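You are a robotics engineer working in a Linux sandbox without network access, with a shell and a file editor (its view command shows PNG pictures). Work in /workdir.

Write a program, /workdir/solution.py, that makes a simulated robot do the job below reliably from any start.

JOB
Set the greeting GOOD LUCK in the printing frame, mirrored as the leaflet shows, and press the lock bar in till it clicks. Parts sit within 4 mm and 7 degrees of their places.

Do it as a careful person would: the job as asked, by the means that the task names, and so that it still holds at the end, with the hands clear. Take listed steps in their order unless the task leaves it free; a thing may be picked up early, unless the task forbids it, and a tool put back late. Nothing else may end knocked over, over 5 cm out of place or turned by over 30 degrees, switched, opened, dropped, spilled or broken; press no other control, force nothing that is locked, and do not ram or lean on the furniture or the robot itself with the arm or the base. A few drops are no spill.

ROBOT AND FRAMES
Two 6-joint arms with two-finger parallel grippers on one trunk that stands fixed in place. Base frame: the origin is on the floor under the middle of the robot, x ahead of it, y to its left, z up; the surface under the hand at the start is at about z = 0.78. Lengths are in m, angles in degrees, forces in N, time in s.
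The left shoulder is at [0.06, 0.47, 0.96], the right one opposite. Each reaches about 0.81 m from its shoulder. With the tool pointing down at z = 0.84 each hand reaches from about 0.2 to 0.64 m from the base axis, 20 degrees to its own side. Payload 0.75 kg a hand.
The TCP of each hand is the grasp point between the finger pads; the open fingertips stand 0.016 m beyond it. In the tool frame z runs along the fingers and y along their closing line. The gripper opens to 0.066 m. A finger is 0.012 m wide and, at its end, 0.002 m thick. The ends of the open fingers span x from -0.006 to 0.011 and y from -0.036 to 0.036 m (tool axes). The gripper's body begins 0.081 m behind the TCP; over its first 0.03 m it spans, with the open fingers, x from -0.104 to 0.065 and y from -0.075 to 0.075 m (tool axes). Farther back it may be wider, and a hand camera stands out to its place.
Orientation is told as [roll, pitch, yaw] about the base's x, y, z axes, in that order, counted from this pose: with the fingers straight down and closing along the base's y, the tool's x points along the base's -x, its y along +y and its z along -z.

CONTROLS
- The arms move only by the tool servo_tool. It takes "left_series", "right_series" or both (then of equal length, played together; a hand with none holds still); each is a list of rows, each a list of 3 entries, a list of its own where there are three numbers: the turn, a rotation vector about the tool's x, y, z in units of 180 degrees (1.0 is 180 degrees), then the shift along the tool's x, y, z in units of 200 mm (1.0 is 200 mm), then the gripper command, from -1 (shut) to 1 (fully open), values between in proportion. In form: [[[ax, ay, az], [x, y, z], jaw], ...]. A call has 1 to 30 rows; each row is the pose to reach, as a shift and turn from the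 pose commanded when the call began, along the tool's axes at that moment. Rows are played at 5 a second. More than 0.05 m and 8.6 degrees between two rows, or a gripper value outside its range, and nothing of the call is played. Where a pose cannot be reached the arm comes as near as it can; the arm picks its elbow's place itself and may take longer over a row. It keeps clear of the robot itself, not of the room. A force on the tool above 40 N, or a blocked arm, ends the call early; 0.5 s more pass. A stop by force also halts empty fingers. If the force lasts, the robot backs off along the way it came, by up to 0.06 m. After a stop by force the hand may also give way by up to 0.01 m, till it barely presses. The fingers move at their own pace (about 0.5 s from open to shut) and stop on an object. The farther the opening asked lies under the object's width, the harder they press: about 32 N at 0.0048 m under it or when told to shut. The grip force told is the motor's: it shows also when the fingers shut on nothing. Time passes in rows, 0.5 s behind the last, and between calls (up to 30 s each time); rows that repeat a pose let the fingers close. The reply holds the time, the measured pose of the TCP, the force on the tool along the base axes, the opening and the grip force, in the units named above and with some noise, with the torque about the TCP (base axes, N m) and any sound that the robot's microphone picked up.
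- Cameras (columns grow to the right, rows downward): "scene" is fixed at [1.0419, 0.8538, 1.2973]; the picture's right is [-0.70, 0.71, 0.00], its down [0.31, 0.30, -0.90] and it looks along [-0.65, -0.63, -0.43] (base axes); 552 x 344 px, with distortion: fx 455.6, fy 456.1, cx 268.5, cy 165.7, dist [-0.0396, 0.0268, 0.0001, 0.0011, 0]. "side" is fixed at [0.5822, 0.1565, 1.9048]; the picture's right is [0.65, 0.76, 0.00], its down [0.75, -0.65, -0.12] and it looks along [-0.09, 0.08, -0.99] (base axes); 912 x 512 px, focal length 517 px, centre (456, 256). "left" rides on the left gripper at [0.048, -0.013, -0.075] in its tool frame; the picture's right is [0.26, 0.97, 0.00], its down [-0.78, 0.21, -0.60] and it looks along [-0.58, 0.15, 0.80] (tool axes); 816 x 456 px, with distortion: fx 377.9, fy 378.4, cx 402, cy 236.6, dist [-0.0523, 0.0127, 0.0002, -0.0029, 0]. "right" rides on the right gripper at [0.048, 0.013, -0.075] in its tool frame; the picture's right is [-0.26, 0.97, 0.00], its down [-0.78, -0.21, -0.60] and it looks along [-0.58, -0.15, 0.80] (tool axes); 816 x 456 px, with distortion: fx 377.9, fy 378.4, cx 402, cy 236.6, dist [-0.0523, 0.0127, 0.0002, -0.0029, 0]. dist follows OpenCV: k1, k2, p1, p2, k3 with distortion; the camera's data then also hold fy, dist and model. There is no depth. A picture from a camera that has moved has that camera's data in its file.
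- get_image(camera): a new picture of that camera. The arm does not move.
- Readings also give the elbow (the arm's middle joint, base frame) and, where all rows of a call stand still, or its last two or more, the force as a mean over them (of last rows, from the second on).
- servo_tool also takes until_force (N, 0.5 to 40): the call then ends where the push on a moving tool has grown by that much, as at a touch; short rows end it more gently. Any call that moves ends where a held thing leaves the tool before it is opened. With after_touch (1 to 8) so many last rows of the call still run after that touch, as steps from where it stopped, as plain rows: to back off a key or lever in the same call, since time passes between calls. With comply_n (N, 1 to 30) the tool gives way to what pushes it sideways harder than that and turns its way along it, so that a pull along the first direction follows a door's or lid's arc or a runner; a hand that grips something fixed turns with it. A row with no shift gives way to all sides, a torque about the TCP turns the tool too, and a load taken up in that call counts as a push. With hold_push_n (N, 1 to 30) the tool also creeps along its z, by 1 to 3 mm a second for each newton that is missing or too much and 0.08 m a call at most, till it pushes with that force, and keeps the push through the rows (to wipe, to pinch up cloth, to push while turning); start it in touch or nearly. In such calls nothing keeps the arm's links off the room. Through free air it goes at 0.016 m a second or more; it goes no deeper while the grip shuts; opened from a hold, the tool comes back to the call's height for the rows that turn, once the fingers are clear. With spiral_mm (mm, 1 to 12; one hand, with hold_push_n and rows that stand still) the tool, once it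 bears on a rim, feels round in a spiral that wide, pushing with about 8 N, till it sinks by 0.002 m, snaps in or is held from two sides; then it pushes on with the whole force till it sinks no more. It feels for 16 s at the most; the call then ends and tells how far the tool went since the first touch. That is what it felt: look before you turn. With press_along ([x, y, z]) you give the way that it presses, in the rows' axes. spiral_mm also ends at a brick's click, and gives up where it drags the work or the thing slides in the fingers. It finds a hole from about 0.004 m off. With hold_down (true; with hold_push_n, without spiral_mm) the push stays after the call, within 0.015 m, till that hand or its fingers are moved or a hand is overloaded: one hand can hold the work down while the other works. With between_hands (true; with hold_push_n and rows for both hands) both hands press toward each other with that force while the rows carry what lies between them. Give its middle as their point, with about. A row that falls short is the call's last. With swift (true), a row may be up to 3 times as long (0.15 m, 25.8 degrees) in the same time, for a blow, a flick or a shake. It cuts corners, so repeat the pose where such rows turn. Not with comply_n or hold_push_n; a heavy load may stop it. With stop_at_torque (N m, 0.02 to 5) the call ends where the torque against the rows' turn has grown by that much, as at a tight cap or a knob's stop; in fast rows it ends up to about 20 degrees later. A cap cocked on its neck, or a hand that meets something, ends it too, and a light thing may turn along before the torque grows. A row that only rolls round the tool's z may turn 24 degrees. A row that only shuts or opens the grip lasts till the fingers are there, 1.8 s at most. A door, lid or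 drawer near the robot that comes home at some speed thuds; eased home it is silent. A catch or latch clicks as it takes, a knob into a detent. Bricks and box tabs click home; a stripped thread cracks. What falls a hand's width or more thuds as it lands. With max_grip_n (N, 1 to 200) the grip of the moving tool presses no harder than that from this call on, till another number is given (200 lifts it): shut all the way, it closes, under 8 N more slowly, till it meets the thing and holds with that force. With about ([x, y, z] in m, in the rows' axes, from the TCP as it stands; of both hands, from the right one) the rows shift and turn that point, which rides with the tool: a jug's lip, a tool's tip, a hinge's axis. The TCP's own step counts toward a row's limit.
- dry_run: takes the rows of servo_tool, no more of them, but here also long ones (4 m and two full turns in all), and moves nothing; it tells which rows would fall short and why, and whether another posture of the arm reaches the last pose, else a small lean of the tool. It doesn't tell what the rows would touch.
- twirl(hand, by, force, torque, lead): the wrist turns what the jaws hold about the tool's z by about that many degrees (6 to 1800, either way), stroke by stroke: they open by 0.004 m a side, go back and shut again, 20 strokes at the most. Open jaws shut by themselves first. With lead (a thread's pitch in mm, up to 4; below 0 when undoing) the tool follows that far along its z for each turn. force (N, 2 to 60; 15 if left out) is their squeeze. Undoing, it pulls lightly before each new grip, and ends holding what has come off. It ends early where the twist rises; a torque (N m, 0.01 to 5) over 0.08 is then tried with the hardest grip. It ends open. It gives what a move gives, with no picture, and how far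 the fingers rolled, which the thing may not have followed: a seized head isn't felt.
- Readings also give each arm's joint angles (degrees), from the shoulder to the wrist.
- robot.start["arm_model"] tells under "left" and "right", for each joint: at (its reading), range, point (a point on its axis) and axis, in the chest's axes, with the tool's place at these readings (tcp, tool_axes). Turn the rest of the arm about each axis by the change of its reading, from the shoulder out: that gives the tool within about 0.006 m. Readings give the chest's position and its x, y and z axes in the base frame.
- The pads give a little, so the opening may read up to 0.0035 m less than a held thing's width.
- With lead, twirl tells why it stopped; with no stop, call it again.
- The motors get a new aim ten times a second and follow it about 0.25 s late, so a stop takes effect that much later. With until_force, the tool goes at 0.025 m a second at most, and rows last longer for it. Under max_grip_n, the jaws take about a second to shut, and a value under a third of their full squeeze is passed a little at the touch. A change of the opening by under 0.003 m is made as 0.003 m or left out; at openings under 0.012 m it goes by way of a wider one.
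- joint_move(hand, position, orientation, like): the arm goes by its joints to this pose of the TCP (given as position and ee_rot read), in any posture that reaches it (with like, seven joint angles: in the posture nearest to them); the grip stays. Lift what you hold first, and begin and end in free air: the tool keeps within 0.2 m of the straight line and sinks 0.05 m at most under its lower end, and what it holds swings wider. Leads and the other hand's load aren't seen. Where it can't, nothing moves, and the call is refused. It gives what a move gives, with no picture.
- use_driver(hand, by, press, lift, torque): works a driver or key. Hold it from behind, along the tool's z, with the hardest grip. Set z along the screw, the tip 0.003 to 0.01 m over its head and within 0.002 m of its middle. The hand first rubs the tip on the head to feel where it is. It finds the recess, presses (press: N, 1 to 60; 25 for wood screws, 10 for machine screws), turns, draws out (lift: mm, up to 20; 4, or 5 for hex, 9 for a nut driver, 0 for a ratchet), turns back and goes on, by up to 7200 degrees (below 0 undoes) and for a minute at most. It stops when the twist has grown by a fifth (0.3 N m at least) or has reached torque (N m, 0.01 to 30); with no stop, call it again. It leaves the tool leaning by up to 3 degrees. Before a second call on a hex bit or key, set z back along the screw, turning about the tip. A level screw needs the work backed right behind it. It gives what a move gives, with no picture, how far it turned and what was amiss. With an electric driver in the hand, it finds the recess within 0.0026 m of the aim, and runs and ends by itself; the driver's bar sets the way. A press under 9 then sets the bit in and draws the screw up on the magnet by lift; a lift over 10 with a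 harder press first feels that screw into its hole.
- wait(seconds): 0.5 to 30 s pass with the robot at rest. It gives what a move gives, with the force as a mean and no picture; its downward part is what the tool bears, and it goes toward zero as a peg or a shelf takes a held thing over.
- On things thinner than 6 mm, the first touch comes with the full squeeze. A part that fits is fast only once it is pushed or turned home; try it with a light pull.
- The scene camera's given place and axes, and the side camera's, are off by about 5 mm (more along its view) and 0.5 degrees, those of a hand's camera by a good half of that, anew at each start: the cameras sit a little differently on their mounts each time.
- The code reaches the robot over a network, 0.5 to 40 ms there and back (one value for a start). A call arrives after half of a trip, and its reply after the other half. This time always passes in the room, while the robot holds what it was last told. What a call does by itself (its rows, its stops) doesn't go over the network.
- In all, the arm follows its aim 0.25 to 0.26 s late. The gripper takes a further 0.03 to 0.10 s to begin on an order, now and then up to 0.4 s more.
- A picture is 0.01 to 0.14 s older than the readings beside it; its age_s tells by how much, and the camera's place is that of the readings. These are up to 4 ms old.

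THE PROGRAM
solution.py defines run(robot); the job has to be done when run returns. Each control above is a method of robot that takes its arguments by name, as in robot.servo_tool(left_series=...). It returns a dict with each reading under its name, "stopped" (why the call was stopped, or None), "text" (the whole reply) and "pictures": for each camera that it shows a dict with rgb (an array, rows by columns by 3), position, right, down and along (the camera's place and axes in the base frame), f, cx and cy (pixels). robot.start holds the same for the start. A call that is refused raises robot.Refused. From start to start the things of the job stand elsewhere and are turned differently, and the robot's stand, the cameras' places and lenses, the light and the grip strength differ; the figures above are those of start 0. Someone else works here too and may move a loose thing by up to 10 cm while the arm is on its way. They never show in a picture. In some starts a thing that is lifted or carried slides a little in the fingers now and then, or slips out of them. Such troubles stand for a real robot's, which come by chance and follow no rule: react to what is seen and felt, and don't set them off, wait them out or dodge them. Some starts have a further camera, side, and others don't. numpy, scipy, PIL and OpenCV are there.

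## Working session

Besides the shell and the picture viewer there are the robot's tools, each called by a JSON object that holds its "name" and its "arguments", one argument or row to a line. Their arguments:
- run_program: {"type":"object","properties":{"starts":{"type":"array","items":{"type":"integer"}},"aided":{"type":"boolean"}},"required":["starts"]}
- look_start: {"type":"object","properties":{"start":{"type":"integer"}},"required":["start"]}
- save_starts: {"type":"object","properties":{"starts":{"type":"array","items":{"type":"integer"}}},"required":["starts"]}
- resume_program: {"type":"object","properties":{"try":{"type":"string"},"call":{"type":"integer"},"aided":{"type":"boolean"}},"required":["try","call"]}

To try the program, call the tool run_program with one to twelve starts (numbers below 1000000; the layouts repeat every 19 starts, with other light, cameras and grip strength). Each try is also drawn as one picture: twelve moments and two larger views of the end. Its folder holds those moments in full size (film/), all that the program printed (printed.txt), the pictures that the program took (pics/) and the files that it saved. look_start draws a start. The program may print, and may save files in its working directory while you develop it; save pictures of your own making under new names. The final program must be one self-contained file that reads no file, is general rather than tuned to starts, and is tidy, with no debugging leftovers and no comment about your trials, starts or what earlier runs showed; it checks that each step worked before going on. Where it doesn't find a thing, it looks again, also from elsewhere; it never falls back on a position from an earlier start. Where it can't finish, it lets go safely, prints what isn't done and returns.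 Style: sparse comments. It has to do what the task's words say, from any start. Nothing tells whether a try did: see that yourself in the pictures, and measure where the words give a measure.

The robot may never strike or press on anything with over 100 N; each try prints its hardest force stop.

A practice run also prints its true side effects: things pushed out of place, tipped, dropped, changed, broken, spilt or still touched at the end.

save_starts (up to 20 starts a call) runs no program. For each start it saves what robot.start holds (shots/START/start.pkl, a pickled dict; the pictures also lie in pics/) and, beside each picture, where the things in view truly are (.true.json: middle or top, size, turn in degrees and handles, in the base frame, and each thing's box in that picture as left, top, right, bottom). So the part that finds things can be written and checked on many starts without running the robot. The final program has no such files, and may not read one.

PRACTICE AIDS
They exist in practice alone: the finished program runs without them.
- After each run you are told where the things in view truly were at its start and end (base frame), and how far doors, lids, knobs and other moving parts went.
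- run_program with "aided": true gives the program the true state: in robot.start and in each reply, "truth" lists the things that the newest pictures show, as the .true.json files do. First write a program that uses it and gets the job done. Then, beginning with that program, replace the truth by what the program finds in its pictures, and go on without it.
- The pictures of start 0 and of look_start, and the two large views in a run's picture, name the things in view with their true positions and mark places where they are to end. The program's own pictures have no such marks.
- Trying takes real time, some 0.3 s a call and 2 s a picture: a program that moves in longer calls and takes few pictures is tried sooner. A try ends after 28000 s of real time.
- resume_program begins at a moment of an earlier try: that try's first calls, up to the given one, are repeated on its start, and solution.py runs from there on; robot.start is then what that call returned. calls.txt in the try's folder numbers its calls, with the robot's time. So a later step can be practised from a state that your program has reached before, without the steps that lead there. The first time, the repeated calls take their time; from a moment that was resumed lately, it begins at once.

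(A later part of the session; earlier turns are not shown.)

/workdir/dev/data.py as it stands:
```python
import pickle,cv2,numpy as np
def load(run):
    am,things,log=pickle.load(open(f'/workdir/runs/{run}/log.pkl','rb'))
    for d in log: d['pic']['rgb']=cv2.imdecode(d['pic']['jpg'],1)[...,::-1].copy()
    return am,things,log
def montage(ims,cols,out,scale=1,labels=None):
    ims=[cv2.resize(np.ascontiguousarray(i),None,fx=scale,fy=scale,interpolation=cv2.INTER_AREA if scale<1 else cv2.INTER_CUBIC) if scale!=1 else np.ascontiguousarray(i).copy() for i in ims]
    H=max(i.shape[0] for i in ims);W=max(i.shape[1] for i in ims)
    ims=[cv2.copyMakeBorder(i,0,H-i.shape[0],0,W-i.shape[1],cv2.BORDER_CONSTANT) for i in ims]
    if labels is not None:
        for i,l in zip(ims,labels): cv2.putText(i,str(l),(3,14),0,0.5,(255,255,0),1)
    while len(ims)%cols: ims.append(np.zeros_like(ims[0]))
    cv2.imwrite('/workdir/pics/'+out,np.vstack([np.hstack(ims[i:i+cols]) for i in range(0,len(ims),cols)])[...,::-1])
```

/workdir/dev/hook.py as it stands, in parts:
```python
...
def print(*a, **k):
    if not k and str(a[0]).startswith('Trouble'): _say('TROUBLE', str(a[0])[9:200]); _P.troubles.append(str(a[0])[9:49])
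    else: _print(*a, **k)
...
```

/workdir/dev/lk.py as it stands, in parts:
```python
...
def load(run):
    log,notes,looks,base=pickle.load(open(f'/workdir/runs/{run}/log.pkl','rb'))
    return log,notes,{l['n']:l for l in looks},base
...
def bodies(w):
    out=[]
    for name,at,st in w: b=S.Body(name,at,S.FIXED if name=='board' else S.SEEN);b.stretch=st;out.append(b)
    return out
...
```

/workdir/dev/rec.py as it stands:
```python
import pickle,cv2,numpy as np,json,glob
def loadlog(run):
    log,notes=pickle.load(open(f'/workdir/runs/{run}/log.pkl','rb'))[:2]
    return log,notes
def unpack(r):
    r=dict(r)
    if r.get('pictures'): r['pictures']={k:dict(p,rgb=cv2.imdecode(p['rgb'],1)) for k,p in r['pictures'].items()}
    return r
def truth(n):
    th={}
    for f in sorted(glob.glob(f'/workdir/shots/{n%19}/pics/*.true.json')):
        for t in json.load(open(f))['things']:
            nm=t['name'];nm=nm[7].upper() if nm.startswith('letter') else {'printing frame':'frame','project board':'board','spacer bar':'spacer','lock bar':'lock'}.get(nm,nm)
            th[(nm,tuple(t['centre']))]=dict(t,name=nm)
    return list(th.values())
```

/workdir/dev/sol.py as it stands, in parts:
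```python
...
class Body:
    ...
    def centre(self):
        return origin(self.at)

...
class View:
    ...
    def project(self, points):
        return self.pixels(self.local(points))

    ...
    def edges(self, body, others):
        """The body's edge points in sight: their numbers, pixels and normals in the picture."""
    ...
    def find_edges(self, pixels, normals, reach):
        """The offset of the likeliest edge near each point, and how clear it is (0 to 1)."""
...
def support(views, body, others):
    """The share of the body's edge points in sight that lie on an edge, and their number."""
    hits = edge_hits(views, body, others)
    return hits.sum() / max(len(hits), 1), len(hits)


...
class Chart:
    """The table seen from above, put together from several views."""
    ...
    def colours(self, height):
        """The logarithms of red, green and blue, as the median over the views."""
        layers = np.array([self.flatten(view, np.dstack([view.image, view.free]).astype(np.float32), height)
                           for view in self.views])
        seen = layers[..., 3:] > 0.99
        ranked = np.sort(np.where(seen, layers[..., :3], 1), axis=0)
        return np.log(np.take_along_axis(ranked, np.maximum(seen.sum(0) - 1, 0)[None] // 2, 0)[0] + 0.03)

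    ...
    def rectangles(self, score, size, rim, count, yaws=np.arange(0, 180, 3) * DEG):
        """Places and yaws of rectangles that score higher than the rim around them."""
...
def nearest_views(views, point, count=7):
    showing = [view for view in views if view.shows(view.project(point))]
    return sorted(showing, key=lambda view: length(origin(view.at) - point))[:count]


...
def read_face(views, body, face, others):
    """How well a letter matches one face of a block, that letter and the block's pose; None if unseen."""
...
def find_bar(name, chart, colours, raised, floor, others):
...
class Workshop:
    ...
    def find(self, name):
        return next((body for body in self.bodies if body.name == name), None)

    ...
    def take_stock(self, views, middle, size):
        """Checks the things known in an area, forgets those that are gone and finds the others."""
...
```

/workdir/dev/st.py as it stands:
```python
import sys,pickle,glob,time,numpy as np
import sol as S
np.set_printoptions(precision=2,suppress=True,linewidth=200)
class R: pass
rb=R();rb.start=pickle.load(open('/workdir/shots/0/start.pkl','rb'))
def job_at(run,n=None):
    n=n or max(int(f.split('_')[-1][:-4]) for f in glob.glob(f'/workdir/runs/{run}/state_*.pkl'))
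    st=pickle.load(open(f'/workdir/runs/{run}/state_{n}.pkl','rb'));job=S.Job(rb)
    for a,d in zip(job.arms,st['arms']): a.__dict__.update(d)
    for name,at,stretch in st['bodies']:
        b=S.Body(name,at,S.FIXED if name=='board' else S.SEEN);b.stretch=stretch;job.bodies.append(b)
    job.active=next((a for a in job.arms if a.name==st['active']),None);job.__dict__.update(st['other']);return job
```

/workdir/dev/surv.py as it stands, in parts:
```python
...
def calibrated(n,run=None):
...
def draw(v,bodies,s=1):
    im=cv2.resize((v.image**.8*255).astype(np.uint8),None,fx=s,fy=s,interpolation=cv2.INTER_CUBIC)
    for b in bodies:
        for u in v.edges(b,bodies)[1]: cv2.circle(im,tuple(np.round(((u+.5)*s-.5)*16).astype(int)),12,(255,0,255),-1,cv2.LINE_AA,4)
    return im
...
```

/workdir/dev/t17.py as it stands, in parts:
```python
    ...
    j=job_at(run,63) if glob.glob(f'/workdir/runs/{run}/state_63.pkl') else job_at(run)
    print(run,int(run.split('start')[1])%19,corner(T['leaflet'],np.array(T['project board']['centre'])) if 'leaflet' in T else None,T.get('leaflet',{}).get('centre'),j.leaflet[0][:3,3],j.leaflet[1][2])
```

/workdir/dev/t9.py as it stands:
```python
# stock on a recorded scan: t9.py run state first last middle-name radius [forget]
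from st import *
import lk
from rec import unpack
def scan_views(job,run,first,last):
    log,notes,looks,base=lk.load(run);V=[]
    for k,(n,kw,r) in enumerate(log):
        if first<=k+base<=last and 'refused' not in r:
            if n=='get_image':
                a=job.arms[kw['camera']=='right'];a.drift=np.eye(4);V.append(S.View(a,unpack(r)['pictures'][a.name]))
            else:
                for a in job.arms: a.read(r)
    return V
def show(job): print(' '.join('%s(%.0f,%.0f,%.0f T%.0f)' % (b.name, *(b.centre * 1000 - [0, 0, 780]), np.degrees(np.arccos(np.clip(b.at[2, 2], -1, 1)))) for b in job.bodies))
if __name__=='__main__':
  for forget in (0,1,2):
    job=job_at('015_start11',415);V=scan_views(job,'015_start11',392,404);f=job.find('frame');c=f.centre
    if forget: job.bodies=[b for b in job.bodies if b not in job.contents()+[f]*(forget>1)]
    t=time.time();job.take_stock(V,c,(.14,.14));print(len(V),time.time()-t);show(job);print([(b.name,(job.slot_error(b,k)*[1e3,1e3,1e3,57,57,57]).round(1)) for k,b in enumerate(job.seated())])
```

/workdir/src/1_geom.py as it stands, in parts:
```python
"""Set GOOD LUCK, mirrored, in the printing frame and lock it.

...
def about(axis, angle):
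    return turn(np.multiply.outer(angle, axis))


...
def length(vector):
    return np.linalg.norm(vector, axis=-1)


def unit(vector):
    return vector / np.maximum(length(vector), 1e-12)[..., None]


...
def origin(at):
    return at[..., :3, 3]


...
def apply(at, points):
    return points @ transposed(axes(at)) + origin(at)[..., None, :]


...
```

View /workdir/pics/m.png

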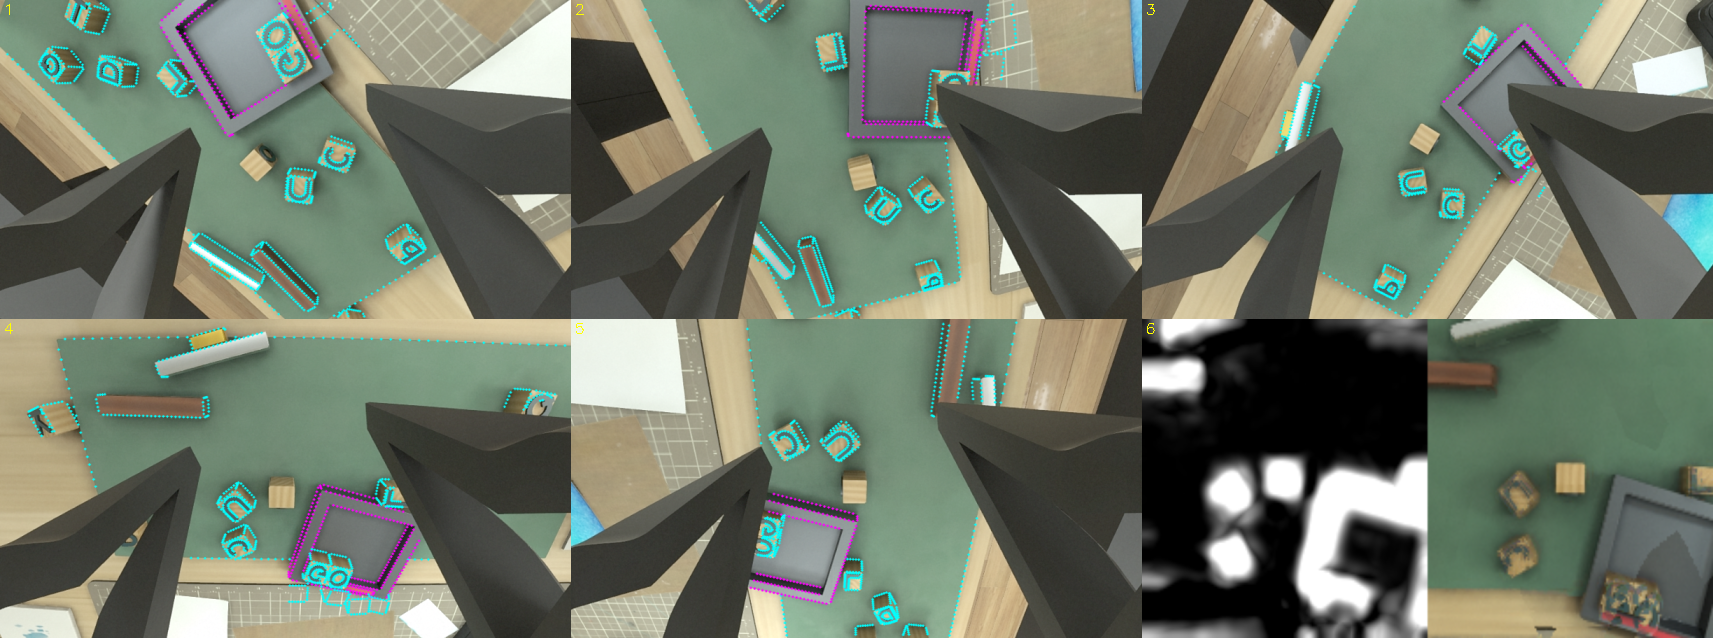

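```bash
cd /workdir/dev; export OMP_NUM_THREADS=1; cat > scans.py <<'EOF'
from t9 import *
import re,os
def short(nm): return nm[7].upper() if nm.startswith('letter') else {'printing frame':'frame','project board':'board','spacer bar':'spacer','lock bar':'lock'}.get(nm,nm)
def stocks(run):
    out=[]
    for l in open(f'/workdir/runs/{run}/trace.txt'):
        m=re.match(r' *(\d+) +\d+ stock \d+s (\d+)',l)
        if m: out.append((int(m[1]),int(m[2])))
    return out
def setup(run,n,k):
    log,notes,looks,base=lk.load(run)
    states=sorted(int(f.split('_')[-1][:-4]) for f in glob.glob(f'/workdir/runs/{run}/state_*.pkl'))
    after=[s for s in states if s>=n]
    if not after: return None
    job=job_at(run,after[0]);pics=[i+base for i,c in enumerate(log) if c[0]=='get_image' and i+base<=n][-k:]
    V=scan_views(job,run,pics[0]-1,n);T={}
    for i in pics:
        for t in log[i-base][2].get('truth',[]): T[short(t['name']),tuple(t['centre'])]=dict(t,name=short(t['name']))
    board=job.find('board')
    if k>8: c,size=board.centre+[.02,0,0],(.4,.68);job.bodies=[board]
    else:
        hits=[];hs=[]
        for v in V:
            d=v.at[:3,:3]@S.about(S.X,6*S.DEG)[:,2];t=(.795-v.at[2,3])/d[2];hits.append(v.at[:3,3]+t*d);hs.append(t)
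        c=np.mean(hits,0);r=.04 if np.mean(hs)<.22 else .12;size=(2*r,2*r)
        job.bodies=[b for b in job.bodies if b.name!='block' and not (b.name in S.LETTERS and b.at[2,2]<.95 and (np.abs(b.centre-c)[:2]<r).all())]
    return job,V,c,size,list(T.values())
def nearest(T,b):
    t=min(T,key=lambda t:np.linalg.norm(np.array(t['centre'])-b.centre));return t,np.linalg.norm(np.array(t['centre'])-b.centre)*1000
EOF
cat > t20.py <<'EOF'
from scans import *
def stats(V,b,others):
    H,A=[],[]
    for v in V:
        seen,px,nr=v.edges(b,others)
        if len(seen):
            o,c=v.find_edges(px,nr,2);H.append(np.minimum(3*c,1)*(np.abs(o)<1));A.append(np.abs(b.shape.directions[seen]).argmax(1))
    H,A=np.concatenate(H),np.concatenate(A);return len(H),np.sort([H[A==k].mean() if (A==k).sum()>3 else np.nan for k in range(3)])
for run in sys.argv[1:]:
    seen=[]
    for n,k in stocks(run):
        s=setup(run,n,k)
        if not s: continue
        job,V,c,size,T=s
        if sum(S.length(c-x)<.015 for x in seen)>1: continue
        seen.append(c);info={}
        rel=S.Chart.relief;fb=S.find_block;pol=S.polish;RR={}
        def relief(self,f): r=rel(self,f);RR['c'],RR['r']=self,r[0];return r
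        def find_block(v,ce,o):
            x=fb(v,ce,o);ch=RR['c'];ra=RR['r'][tuple(np.round((ce[:2]-ch.corner)/ch.cell).astype(int))]
            if x: info[x]=[ra,S.support(S.nearest_views(v,x.centre),x,o)[0]]
            return x
        def polish(v,b,o):
            sh=pol(v,b,o)
            if b in info:
                t,d=nearest(T,b);N,ax=stats(v,b,o);rd=S.read_face(V,b,S.AXES,[x for x in o if x is not b]) if b.name!='block' else None
                sl=max(S.unit(S.origin(x.at)-b.centre)@b.at[:3,2] for x in V)
                print('R',run,n,k,b.name,t['name'].replace(' ','_'),'%.0f'%d,t.get('tilt'),'%.2f %.2f %.2f'%(*info[b],sh),N,'%.2f %.2f'%tuple(ax[:2]),'%.0f'%((S.apply(b.at,b.hull)[:,2].min()-.78)*1000),'%.2f %.2f'%(rd[0] if rd else 0,sl),'%.0f %.0f'%tuple(b.centre[:2]*1000),flush=True)
            return sh
        S.Chart.relief,S.find_block,S.polish=relief,find_block,polish
        job.take_stock(V,c,size)
        S.Chart.relief,S.find_block,S.polish=rel,fb,pol
        miss=[t['name'] for t in T if (t['name'] in S.LETTERS or t['name'] in S.PARTS or t['name']=='frame') and (np.abs(np.array(t['centre'])-c)[:2]<np.array(size)/2-.012).all() and min(S.length(b.centre-t['centre']) for b in job.bodies)>.014]
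        print('S',run,n,k,size,'missing',miss,flush=True)
EOF
(python3 t20.py 017_start38 017_start39 017_start46 016_start21 016_start27 > o1.txt 2>&1 &) ; timeout 575 python3 t20.py 017_start48 017_start52 017_start54 016_start29 016_start35 > o2.txt 2>&1; grep -c . o1.txt o2.txt; tail -3 o1.txt o2.txt
```

```text
o1.txt:88
o2.txt:90tail: option used in invalid context -- 3
```

```bash
cd /workdir/dev; sleep 120; pgrep -f t20.py; cat o1.txt o2.txt | grep -c "^S"; echo MISSING; cat o1.txt o2.txt | grep "^S" | grep -v "\[\]"; echo TRUE blocks; cat o1.txt o2.txt | awk '$1=="R" && $5=="block" && $7<14' | cut -d' ' -f2,3,4,6- | sed 's/_start//'; echo FALSE;  cat o1.txt o2.txt | awk '$1=="R" && $5=="block" && $7>=14 && $11>0.6' | cut -d' ' -f2,3,4,7,9- | sed 's/_start//'; echo LETTERS; cat o1.txt o2.txt | awk '$1=="R" && $5!="block" && ($5!=$6 || $7>14 || $8>10)' | cut -d' ' -f2- | sed 's/_start//'
```

```text
5568
37
MISSING
S 017_start46 161 5 (0.24, 0.24) missing ['O']
S 016_start21 185 18 (0.4, 0.68) missing ['C']
S 016_start21 628 5 (0.24, 0.24) missing ['D', 'C', 'lock', 'lock', 'lock', 'lock', 'lock']
S 016_start21 658 5 (0.24, 0.24) missing ['D', 'C', 'lock', 'lock', 'lock', 'lock', 'lock']
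S 017_start54 63 26 (0.4, 0.68) missing ['lock']
S 016_start35 63 26 (0.4, 0.68) missing ['lock']
TRUE blocks
01738 63 26 D 9 90 0.48 0.87 0.87 224 0.79 0.84 0 0.00 0.99 483 32
01739 63 26 L 3 90 0.50 0.81 0.85 184 0.73 0.89 -4 0.00 0.99 329 279
01739 63 26 D 1 90 0.46 0.81 0.85 138 0.72 0.82 -1 0.00 0.99 487 -281
01621 63 26 G 3 90 0.39 0.89 0.89 297 0.80 0.91 2 0.00 0.98 586 -124
01621 86 5 G 5 90 0.46 0.75 0.76 233 0.51 0.83 -0 0.00 0.98 587 -125
01621 111 5 G 4 90 0.60 0.86 0.86 240 0.69 0.89 10 0.00 0.96 363 -183
01621 121 5 G 4 90 0.61 0.85 0.85 240 0.65 0.90 9 0.00 0.96 363 -183
01621 185 18 G 4 180 0.60 0.88 0.88 187 0.83 0.88 11 0.00 0.97 363 -182
01621 185 18 C 6 24 0.37 0.52 0.59 168 0.54 0.60 -5 0.00 0.82 567 255
01621 658 5 C 12 0 0.13 0.49 0.54 96 0.38 0.50 23 0.00 0.99 458 -51
01748 63 26 K 5 90 0.53 0.75 0.87 277 0.74 0.89 0 0.00 0.99 478 -97
01748 63 26 O 5 90 0.49 0.93 0.93 262 0.86 0.96 1 0.00 1.00 475 -205
01748 63 26 D 6 90 0.48 0.86 0.86 222 0.73 0.84 -0 0.00 1.00 479 170
01752 62 26 C 2 90 0.43 0.76 0.89 290 0.75 0.91 0 0.00 0.99 479 102
01752 249 5 C 3 90 0.31 0.59 0.70 192 0.62 0.72 -0 0.00 0.99 480 101
01754 63 26 U 1 89 0.47 0.84 0.85 270 0.74 0.88 1 0.00 0.97 536 251
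01754 158 5 U 1 89 0.61 0.80 0.87 98 0.77 0.77 -0 0.00 0.99 538 250
01754 171 5 U 1 89 0.61 0.85 0.85 124 0.71 0.86 -0 0.00 1.00 538 250
01629 63 26 K 6 90 0.51 0.84 0.84 277 0.65 0.91 -2 0.00 0.99 478 -96
01629 63 26 O 5 90 0.49 0.86 0.86 289 0.73 0.83 1 0.00 1.00 475 -205
01629 63 26 D 6 90 0.46 0.67 0.94 231 0.83 0.96 0 0.00 1.00 479 172
01629 156 5 D 5 90 0.67 0.79 0.89 221 0.70 0.91 -1 0.00 0.97 480 172
01629 180 5 D 4 90 0.61 0.83 0.87 240 0.66 0.93 9 0.00 0.96 263 152
01635 63 26 U 1 89 0.43 0.79 0.86 261 0.68 0.91 -1 0.00 0.97 537 250
01635 236 5 U 2 89 0.52 0.81 0.89 238 0.70 0.95 2 0.00 0.97 537 250
FALSE
01738 189 5 52 0.07 0.52 0.63 54 0.01 0.92 5 0.00 0.99 226 -122
01739 63 26 34 0.37 0.58 0.61 344 0.44 0.60 0 0.00 0.87 610 202
01746 161 5 37 0.38 0.56 0.62 59 0.40 0.72 4 0.00 0.99 533 -144
01746 161 5 73 0.19 0.47 0.64 119 0.23 0.57 3 0.00 0.99 548 -190
01746 172 5 69 0.16 0.70 0.72 104 0.64 0.81 -4 0.00 0.99 556 -52
01621 628 5 146 0.07 0.55 0.69 65 0.57 0.70 22 0.00 1.00 600 -53
01754 158 5 36 0.06 0.76 0.78 105 0.54 0.93 18 0.00 0.91 558 271
01754 158 5 74 0.06 0.56 0.63 185 0.52 0.64 26 0.00 1.00 557 72
01754 171 5 50 0.11 0.49 0.63 94 0.21 0.59 30 0.00 1.00 648 192
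01754 171 5 73 0.08 0.72 0.80 126 0.59 0.88 31 0.00 1.00 556 67
LETTERS
01738 131 5 L D 9 90 0.46 0.66 0.66 243 0.48 0.70 2 0.75 0.56 483 31
01738 156 5 D D 7 90 0.45 0.69 0.69 258 0.56 0.63 8 0.81 0.62 263 3
01739 63 26 G G 1 24 0.58 0.60 0.83 645 0.77 0.80 1 0.97 0.87 519 -166
01739 142 5 L L 3 90 0.53 0.83 0.85 216 0.76 0.92 -1 0.92 0.61 330 278
01739 153 5 D D 2 90 0.28 0.77 0.77 245 0.73 0.75 -1 0.79 0.63 488 -281
01746 63 26 O O 8 23 0.63 0.68 0.86 618 0.76 0.88 1 0.99 0.91 515 -339
01746 63 26 K K 7 24 0.61 0.59 0.92 449 0.88 0.94 1 0.98 0.91 347 -369
01746 161 5 D O 7 90 0.59 0.89 0.89 207 0.82 0.92 8 0.84 0.42 414 -165
01746 172 5 O O 7 90 0.66 0.83 0.94 219 0.89 0.95 8 0.89 0.58 414 -164
01621 63 26 C C 3 24 0.64 0.66 0.89 455 0.87 0.90 0 0.98 0.91 566 253
01627 63 26 K K 7 24 0.62 0.72 0.87 449 0.85 0.85 0 0.97 0.90 346 -370
01627 63 26 O O 8 23 0.60 0.67 0.87 605 0.83 0.87 1 0.98 0.91 515 -339
01748 155 5 D D 5 90 0.43 0.73 0.80 258 0.71 0.83 -0 0.79 0.56 480 172
01748 167 5 K K 5 90 0.52 0.79 0.79 222 0.74 0.83 -0 0.80 0.48 478 -97
01748 179 5 O O 5 90 0.39 0.88 0.88 252 0.81 0.92 -0 0.86 0.64 475 -205
01752 62 26 U U 1 29 0.56 0.81 0.83 599 0.76 0.83 0 0.96 0.84 445 199
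01752 277 5 C C 3 90 0.54 0.81 0.82 238 0.77 0.83 10 0.84 0.67 363 31
01754 63 26 O O 1 24 0.68 0.59 0.86 633 0.80 0.86 1 0.97 0.91 518 143
01754 158 5 O O 1 24 0.76 0.60 0.93 456 0.80 0.94 -0 0.97 0.99 518 142
01754 171 5 O O 1 24 0.76 0.59 0.93 443 0.80 0.94 -0 0.97 0.99 518 142
01635 63 26 O O 1 24 0.67 0.70 0.90 617 0.87 0.87 1 0.98 0.91 518 142
01635 261 5 U U 1 90 0.52 0.76 0.81 236 0.74 0.77 8 0.78 0.38 400 267
```

```bash
cd /workdir/dev; export OMP_NUM_THREADS=1; pkill -f t20.py; cat > t21.py <<'EOF'
from scans import *
from data import montage
import cv2
run=sys.argv[1];job,V,c,size,T=setup(run,*stocks(run)[0]);t=[t for t in T if t['name']=='lock'][0];print(t)
board=job.bodies[0];ch=S.Chart(V,c,size,.0015);raised,tops=ch.relief(.78);col=ch.colours(.802)
se=S.search;hc=S.has_its_colour;F=[]
def search(v,n,ce,*a):
    b,s=se(v,n,ce,*a);print((ce*1000).round(),b and (b.centre*1000).round(),round(float(s),2),b and hc(v,b));F.append(b);return b,s
S.search=search
S.find_bar('lock',ch,col,raised,.78,[board])
vs=S.nearest_views(V,np.array(t['centre']),5);ims=[]
for v in vs:
    u=v.project(np.array(t['centre'])).astype(int);im=lk.draw(v,[b for b in F if b and S.length(b.centre-t['centre'])<.04][:1],2)
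    im=np.pad(im,((300,300),(300,300),(0,0)));ims.append(im[u[1]*2+100:u[1]*2+500,u[0]*2+50:u[0]*2+550])
ims.append(cv2.resize(np.vstack([np.dstack([np.clip(raised*600,0,255)]*3),np.clip(np.exp(col)*255,0,255)]).astype(np.uint8),(500,400)))
montage(ims,3,'m.png',1,list('123456'))
EOF
python3 t21.py 017_start54
```

```text
{'name': 'lock', 'centre': [0.533, -0.168, 0.791], 'size': [0.09, 0.018, 0.022], 'yaw': -99.0, 'tilt': 0, 'foot_top_z': [0.78, 0.802]}
[ 212. -280.  796.] [ 203. -274.  803.] 0.23 False
[ 214. -254.  796.] [ 205. -263.  806.] 0.33 False
[ 212. -223.  796.] [ 205. -219.  806.] 0.38 False
[532.  46. 796.] [531.  38. 800.] 0.63 False
[530.  20. 796.] [532.  29. 799.] 0.67 False
[493. 148. 796.] [501. 144. 793.] 0.34 False
```

View /workdir/pics/m.png

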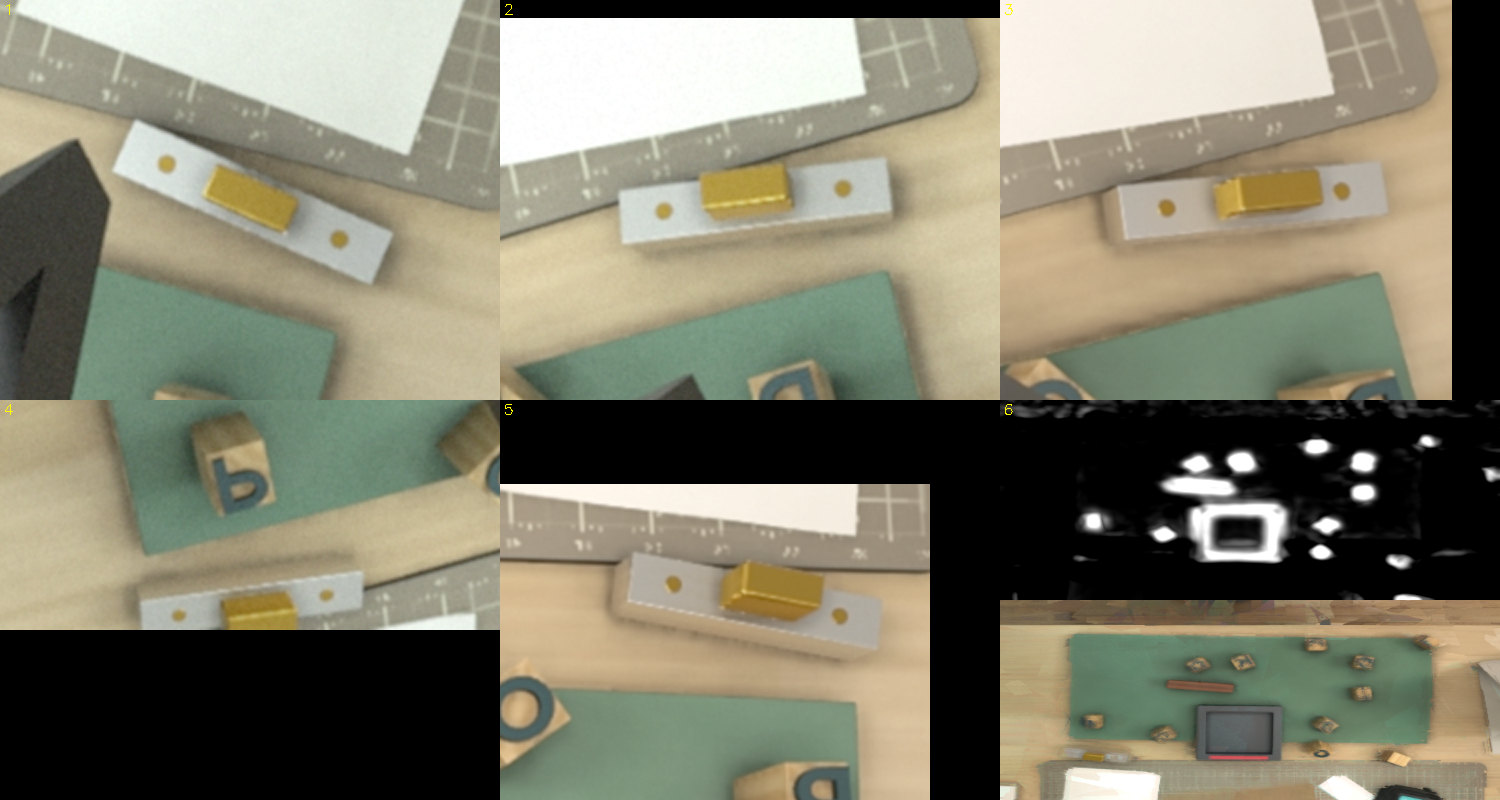

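```bash
cd /workdir/dev; export OMP_NUM_THREADS=1; cat surv.py | head -40; cat > t22.py <<'EOF'
from scans import *
from data import montage
import cv2,surv,rec
ims=[];labels=[]
def go(V,board,t,label):
    c=board+[.02,0,0];ch=S.Chart(V,c,(.4,.68),.0015);col=ch.colours(.802)
    gold=np.clip(col[...,1]-col[...,2],0.35,1)
    out=[]
    for place,yaw in ch.rectangles(gold,S.KNOB,.006,3):
        out.append('%.0f/%.0f'%(S.length(place-t['centre'][:2])*1000,(np.degrees(yaw)-t['yaw']+90)%180-90))
    k=tuple(np.round((np.array(t['centre'][:2])-ch.corner)/ch.cell).astype(int));w=(slice(k[0]-12,k[0]+12),slice(k[1]-12,k[1]+12))
    print(label,t.get('tilt'),out,'max %.2f'%(col[...,1]-col[...,2])[w].max(),'p99 %.2f'%np.percentile(col[...,1]-col[...,2],99),flush=True)
for run in ['017_start38','017_start39','017_start46','017_start48','017_start52','017_start54','016_start21','016_start35']:
    job,V,c,size,T=setup(run,*stocks(run)[0]);go(V,job.bodies[0].centre,[t for t in T if t['name']=='lock'][0],run)
for n in (0,1,2,3,4,5,6,8,9,10,11,12):
    arms,V=surv.calibrated(n);T=rec.truth(n);go(V,np.array([t for t in T if t['name']=='board'][0]['centre']),[t for t in T if t['name']=='lock'][0],n)
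EOF
python3 t22.py
```

```text
import sys,time,pickle,numpy as np,cv2
from rec import *
from data import montage
import sol as S
np.set_printoptions(precision=2,suppress=True,linewidth=200)
RUNS={n:f'008_start{n}' if n in(1,5) else f'009_start{n}' for n in(0,1,2,3,4,5,6,8,9,10,11,12)}
class R: pass
def views_of(run):
    log,_=loadlog(run);rb=R();rb.start=unpack(log[0][2]);arms={h:S.Arm(rb,h) for h in('left','right')};V=[]
    for n,kw,r in log[1:]:
        if n=='get_image': a=arms[kw['camera']];V.append(S.View(a,unpack(r)['pictures'][a.name]))
        else:
            for a in arms.values(): a.read(r)
    return arms,V
import os
def calibrated(n,run=None):
    run=run or RUNS[n];arms,V=views_of(run);f=f'cache_{run}.pkl'
    if os.path.exists(f):
        A,P=pickle.load(open(f,'rb'))
        for h,a in arms.items(): a.calibration,a.camera_in_hand=A[h]
        for v,p in zip(V,P): v.at=v.expected=p;v.mask_hand()
    else:
        for a in arms.values(): assert S.find_fingers(a,[v for v in V if v.arm is a][:4])
        for v in V: v.mask_hand()
        S.calibrate(V,S.match_features(V))
        pickle.dump(({h:(a.calibration,a.camera_in_hand) for h,a in arms.items()},[v.at for v in V]),open(f,'wb'))
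    return arms,V
def draw(v,bodies,s=1):
    im=cv2.resize((v.image**.8*255).astype(np.uint8),None,fx=s,fy=s,interpolation=cv2.INTER_CUBIC)
    for b in bodies:
        for u in v.edges(b,bodies)[1]: cv2.circle(im,tuple(np.round(((u+.5)*s-.5)*16).astype(int)),12,(255,0,255),-1,cv2.LINE_AA,4)
    return im
def crop(v,bodies,P,r=.03,px=220):
    u=v.project(P);k=r*v.focus[0]/v.local(P)[2];s=px/2/k;M=np.array([[s,0,px/2-s*u[0]],[0,s,px/2-s*u[1]]])
    im=cv2.warpAffine((v.image**.8*255).astype(np.uint8),M,(px,px),flags=cv2.INTER_CUBIC)
    for b in bodies:
        for w in v.edges(b,bodies)[1]: cv2.circle(im,tuple(np.round((M@np.r_[w,1])*16).astype(int)),14,(255,0,255),-1,cv2.LINE_AA,4)
    return im
def compare(n,found,V,known):
    T=[t for t in truth(n) if len(t['name'])==1 or t['name'] in('frame','spacer','lock')];out=[];bad=[];left=list(found)
017_start38 90 ['14/2', '347/-7', '122/-70'] max 1.15 p99 0.36
017_start39 90 ['7/1', '371/49', '111/43'] max 1.19 p99 0.43
017_start46 90 ['12/1', '151/76', '243/-8'] max 1.19 p99 0.42
017_start48 90 ['2/-2', '280/19', '150/37'] max 1.05 p99 0.34
017_start52 90 ['8/-3', '500/39', '457/63'] max 1.39 p99 0.36
017_start54 0 ['2/3', '403/66', '306/54'] max 1.19 p99 0.38
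016_start21 90 ['8/0', '440/-21', '152/-87'] max 1.18 p99 0.39
016_start35 0 ['1/3', '403/57', '304/42'] max 1.35 p99 0.39
0 90 ['14/2', '346/-7', '118/20'] max 1.25 p99 0.39
1 90 ['7/1', '112/46', '369/19'] max 1.07 p99 0.36
2 90 ['7/0', '78/27', '442/-45'] max 1.25 p99 0.45
3 90 ['3/-4', '249/-58', '81/23'] max 1.17 p99 0.40
4 90 ['1/3', '232/-84', '207/-78'] max 1.06 p99 0.36
5 90 ['8/0', '365/-78', '280/54'] max 1.00 p99 0.37
6 80 ['3/-4', '596/-55', '146/5'] max 1.35 p99 0.37
8 90 ['11/1', '241/-20', '186/-71'] max 1.15 p99 0.37
9 0 ['3/1', '250/73', '313/58'] max 1.10 p99 0.36
10 90 ['2/4', '279/25', '322/7'] max 1.10 p99 0.41
11 85 ['5/7', '482/34', '403/67'] max 1.57 p99 0.37
12 77 ['9/1', '85/-71', '162/-14'] max 1.62 p99 0.39
```

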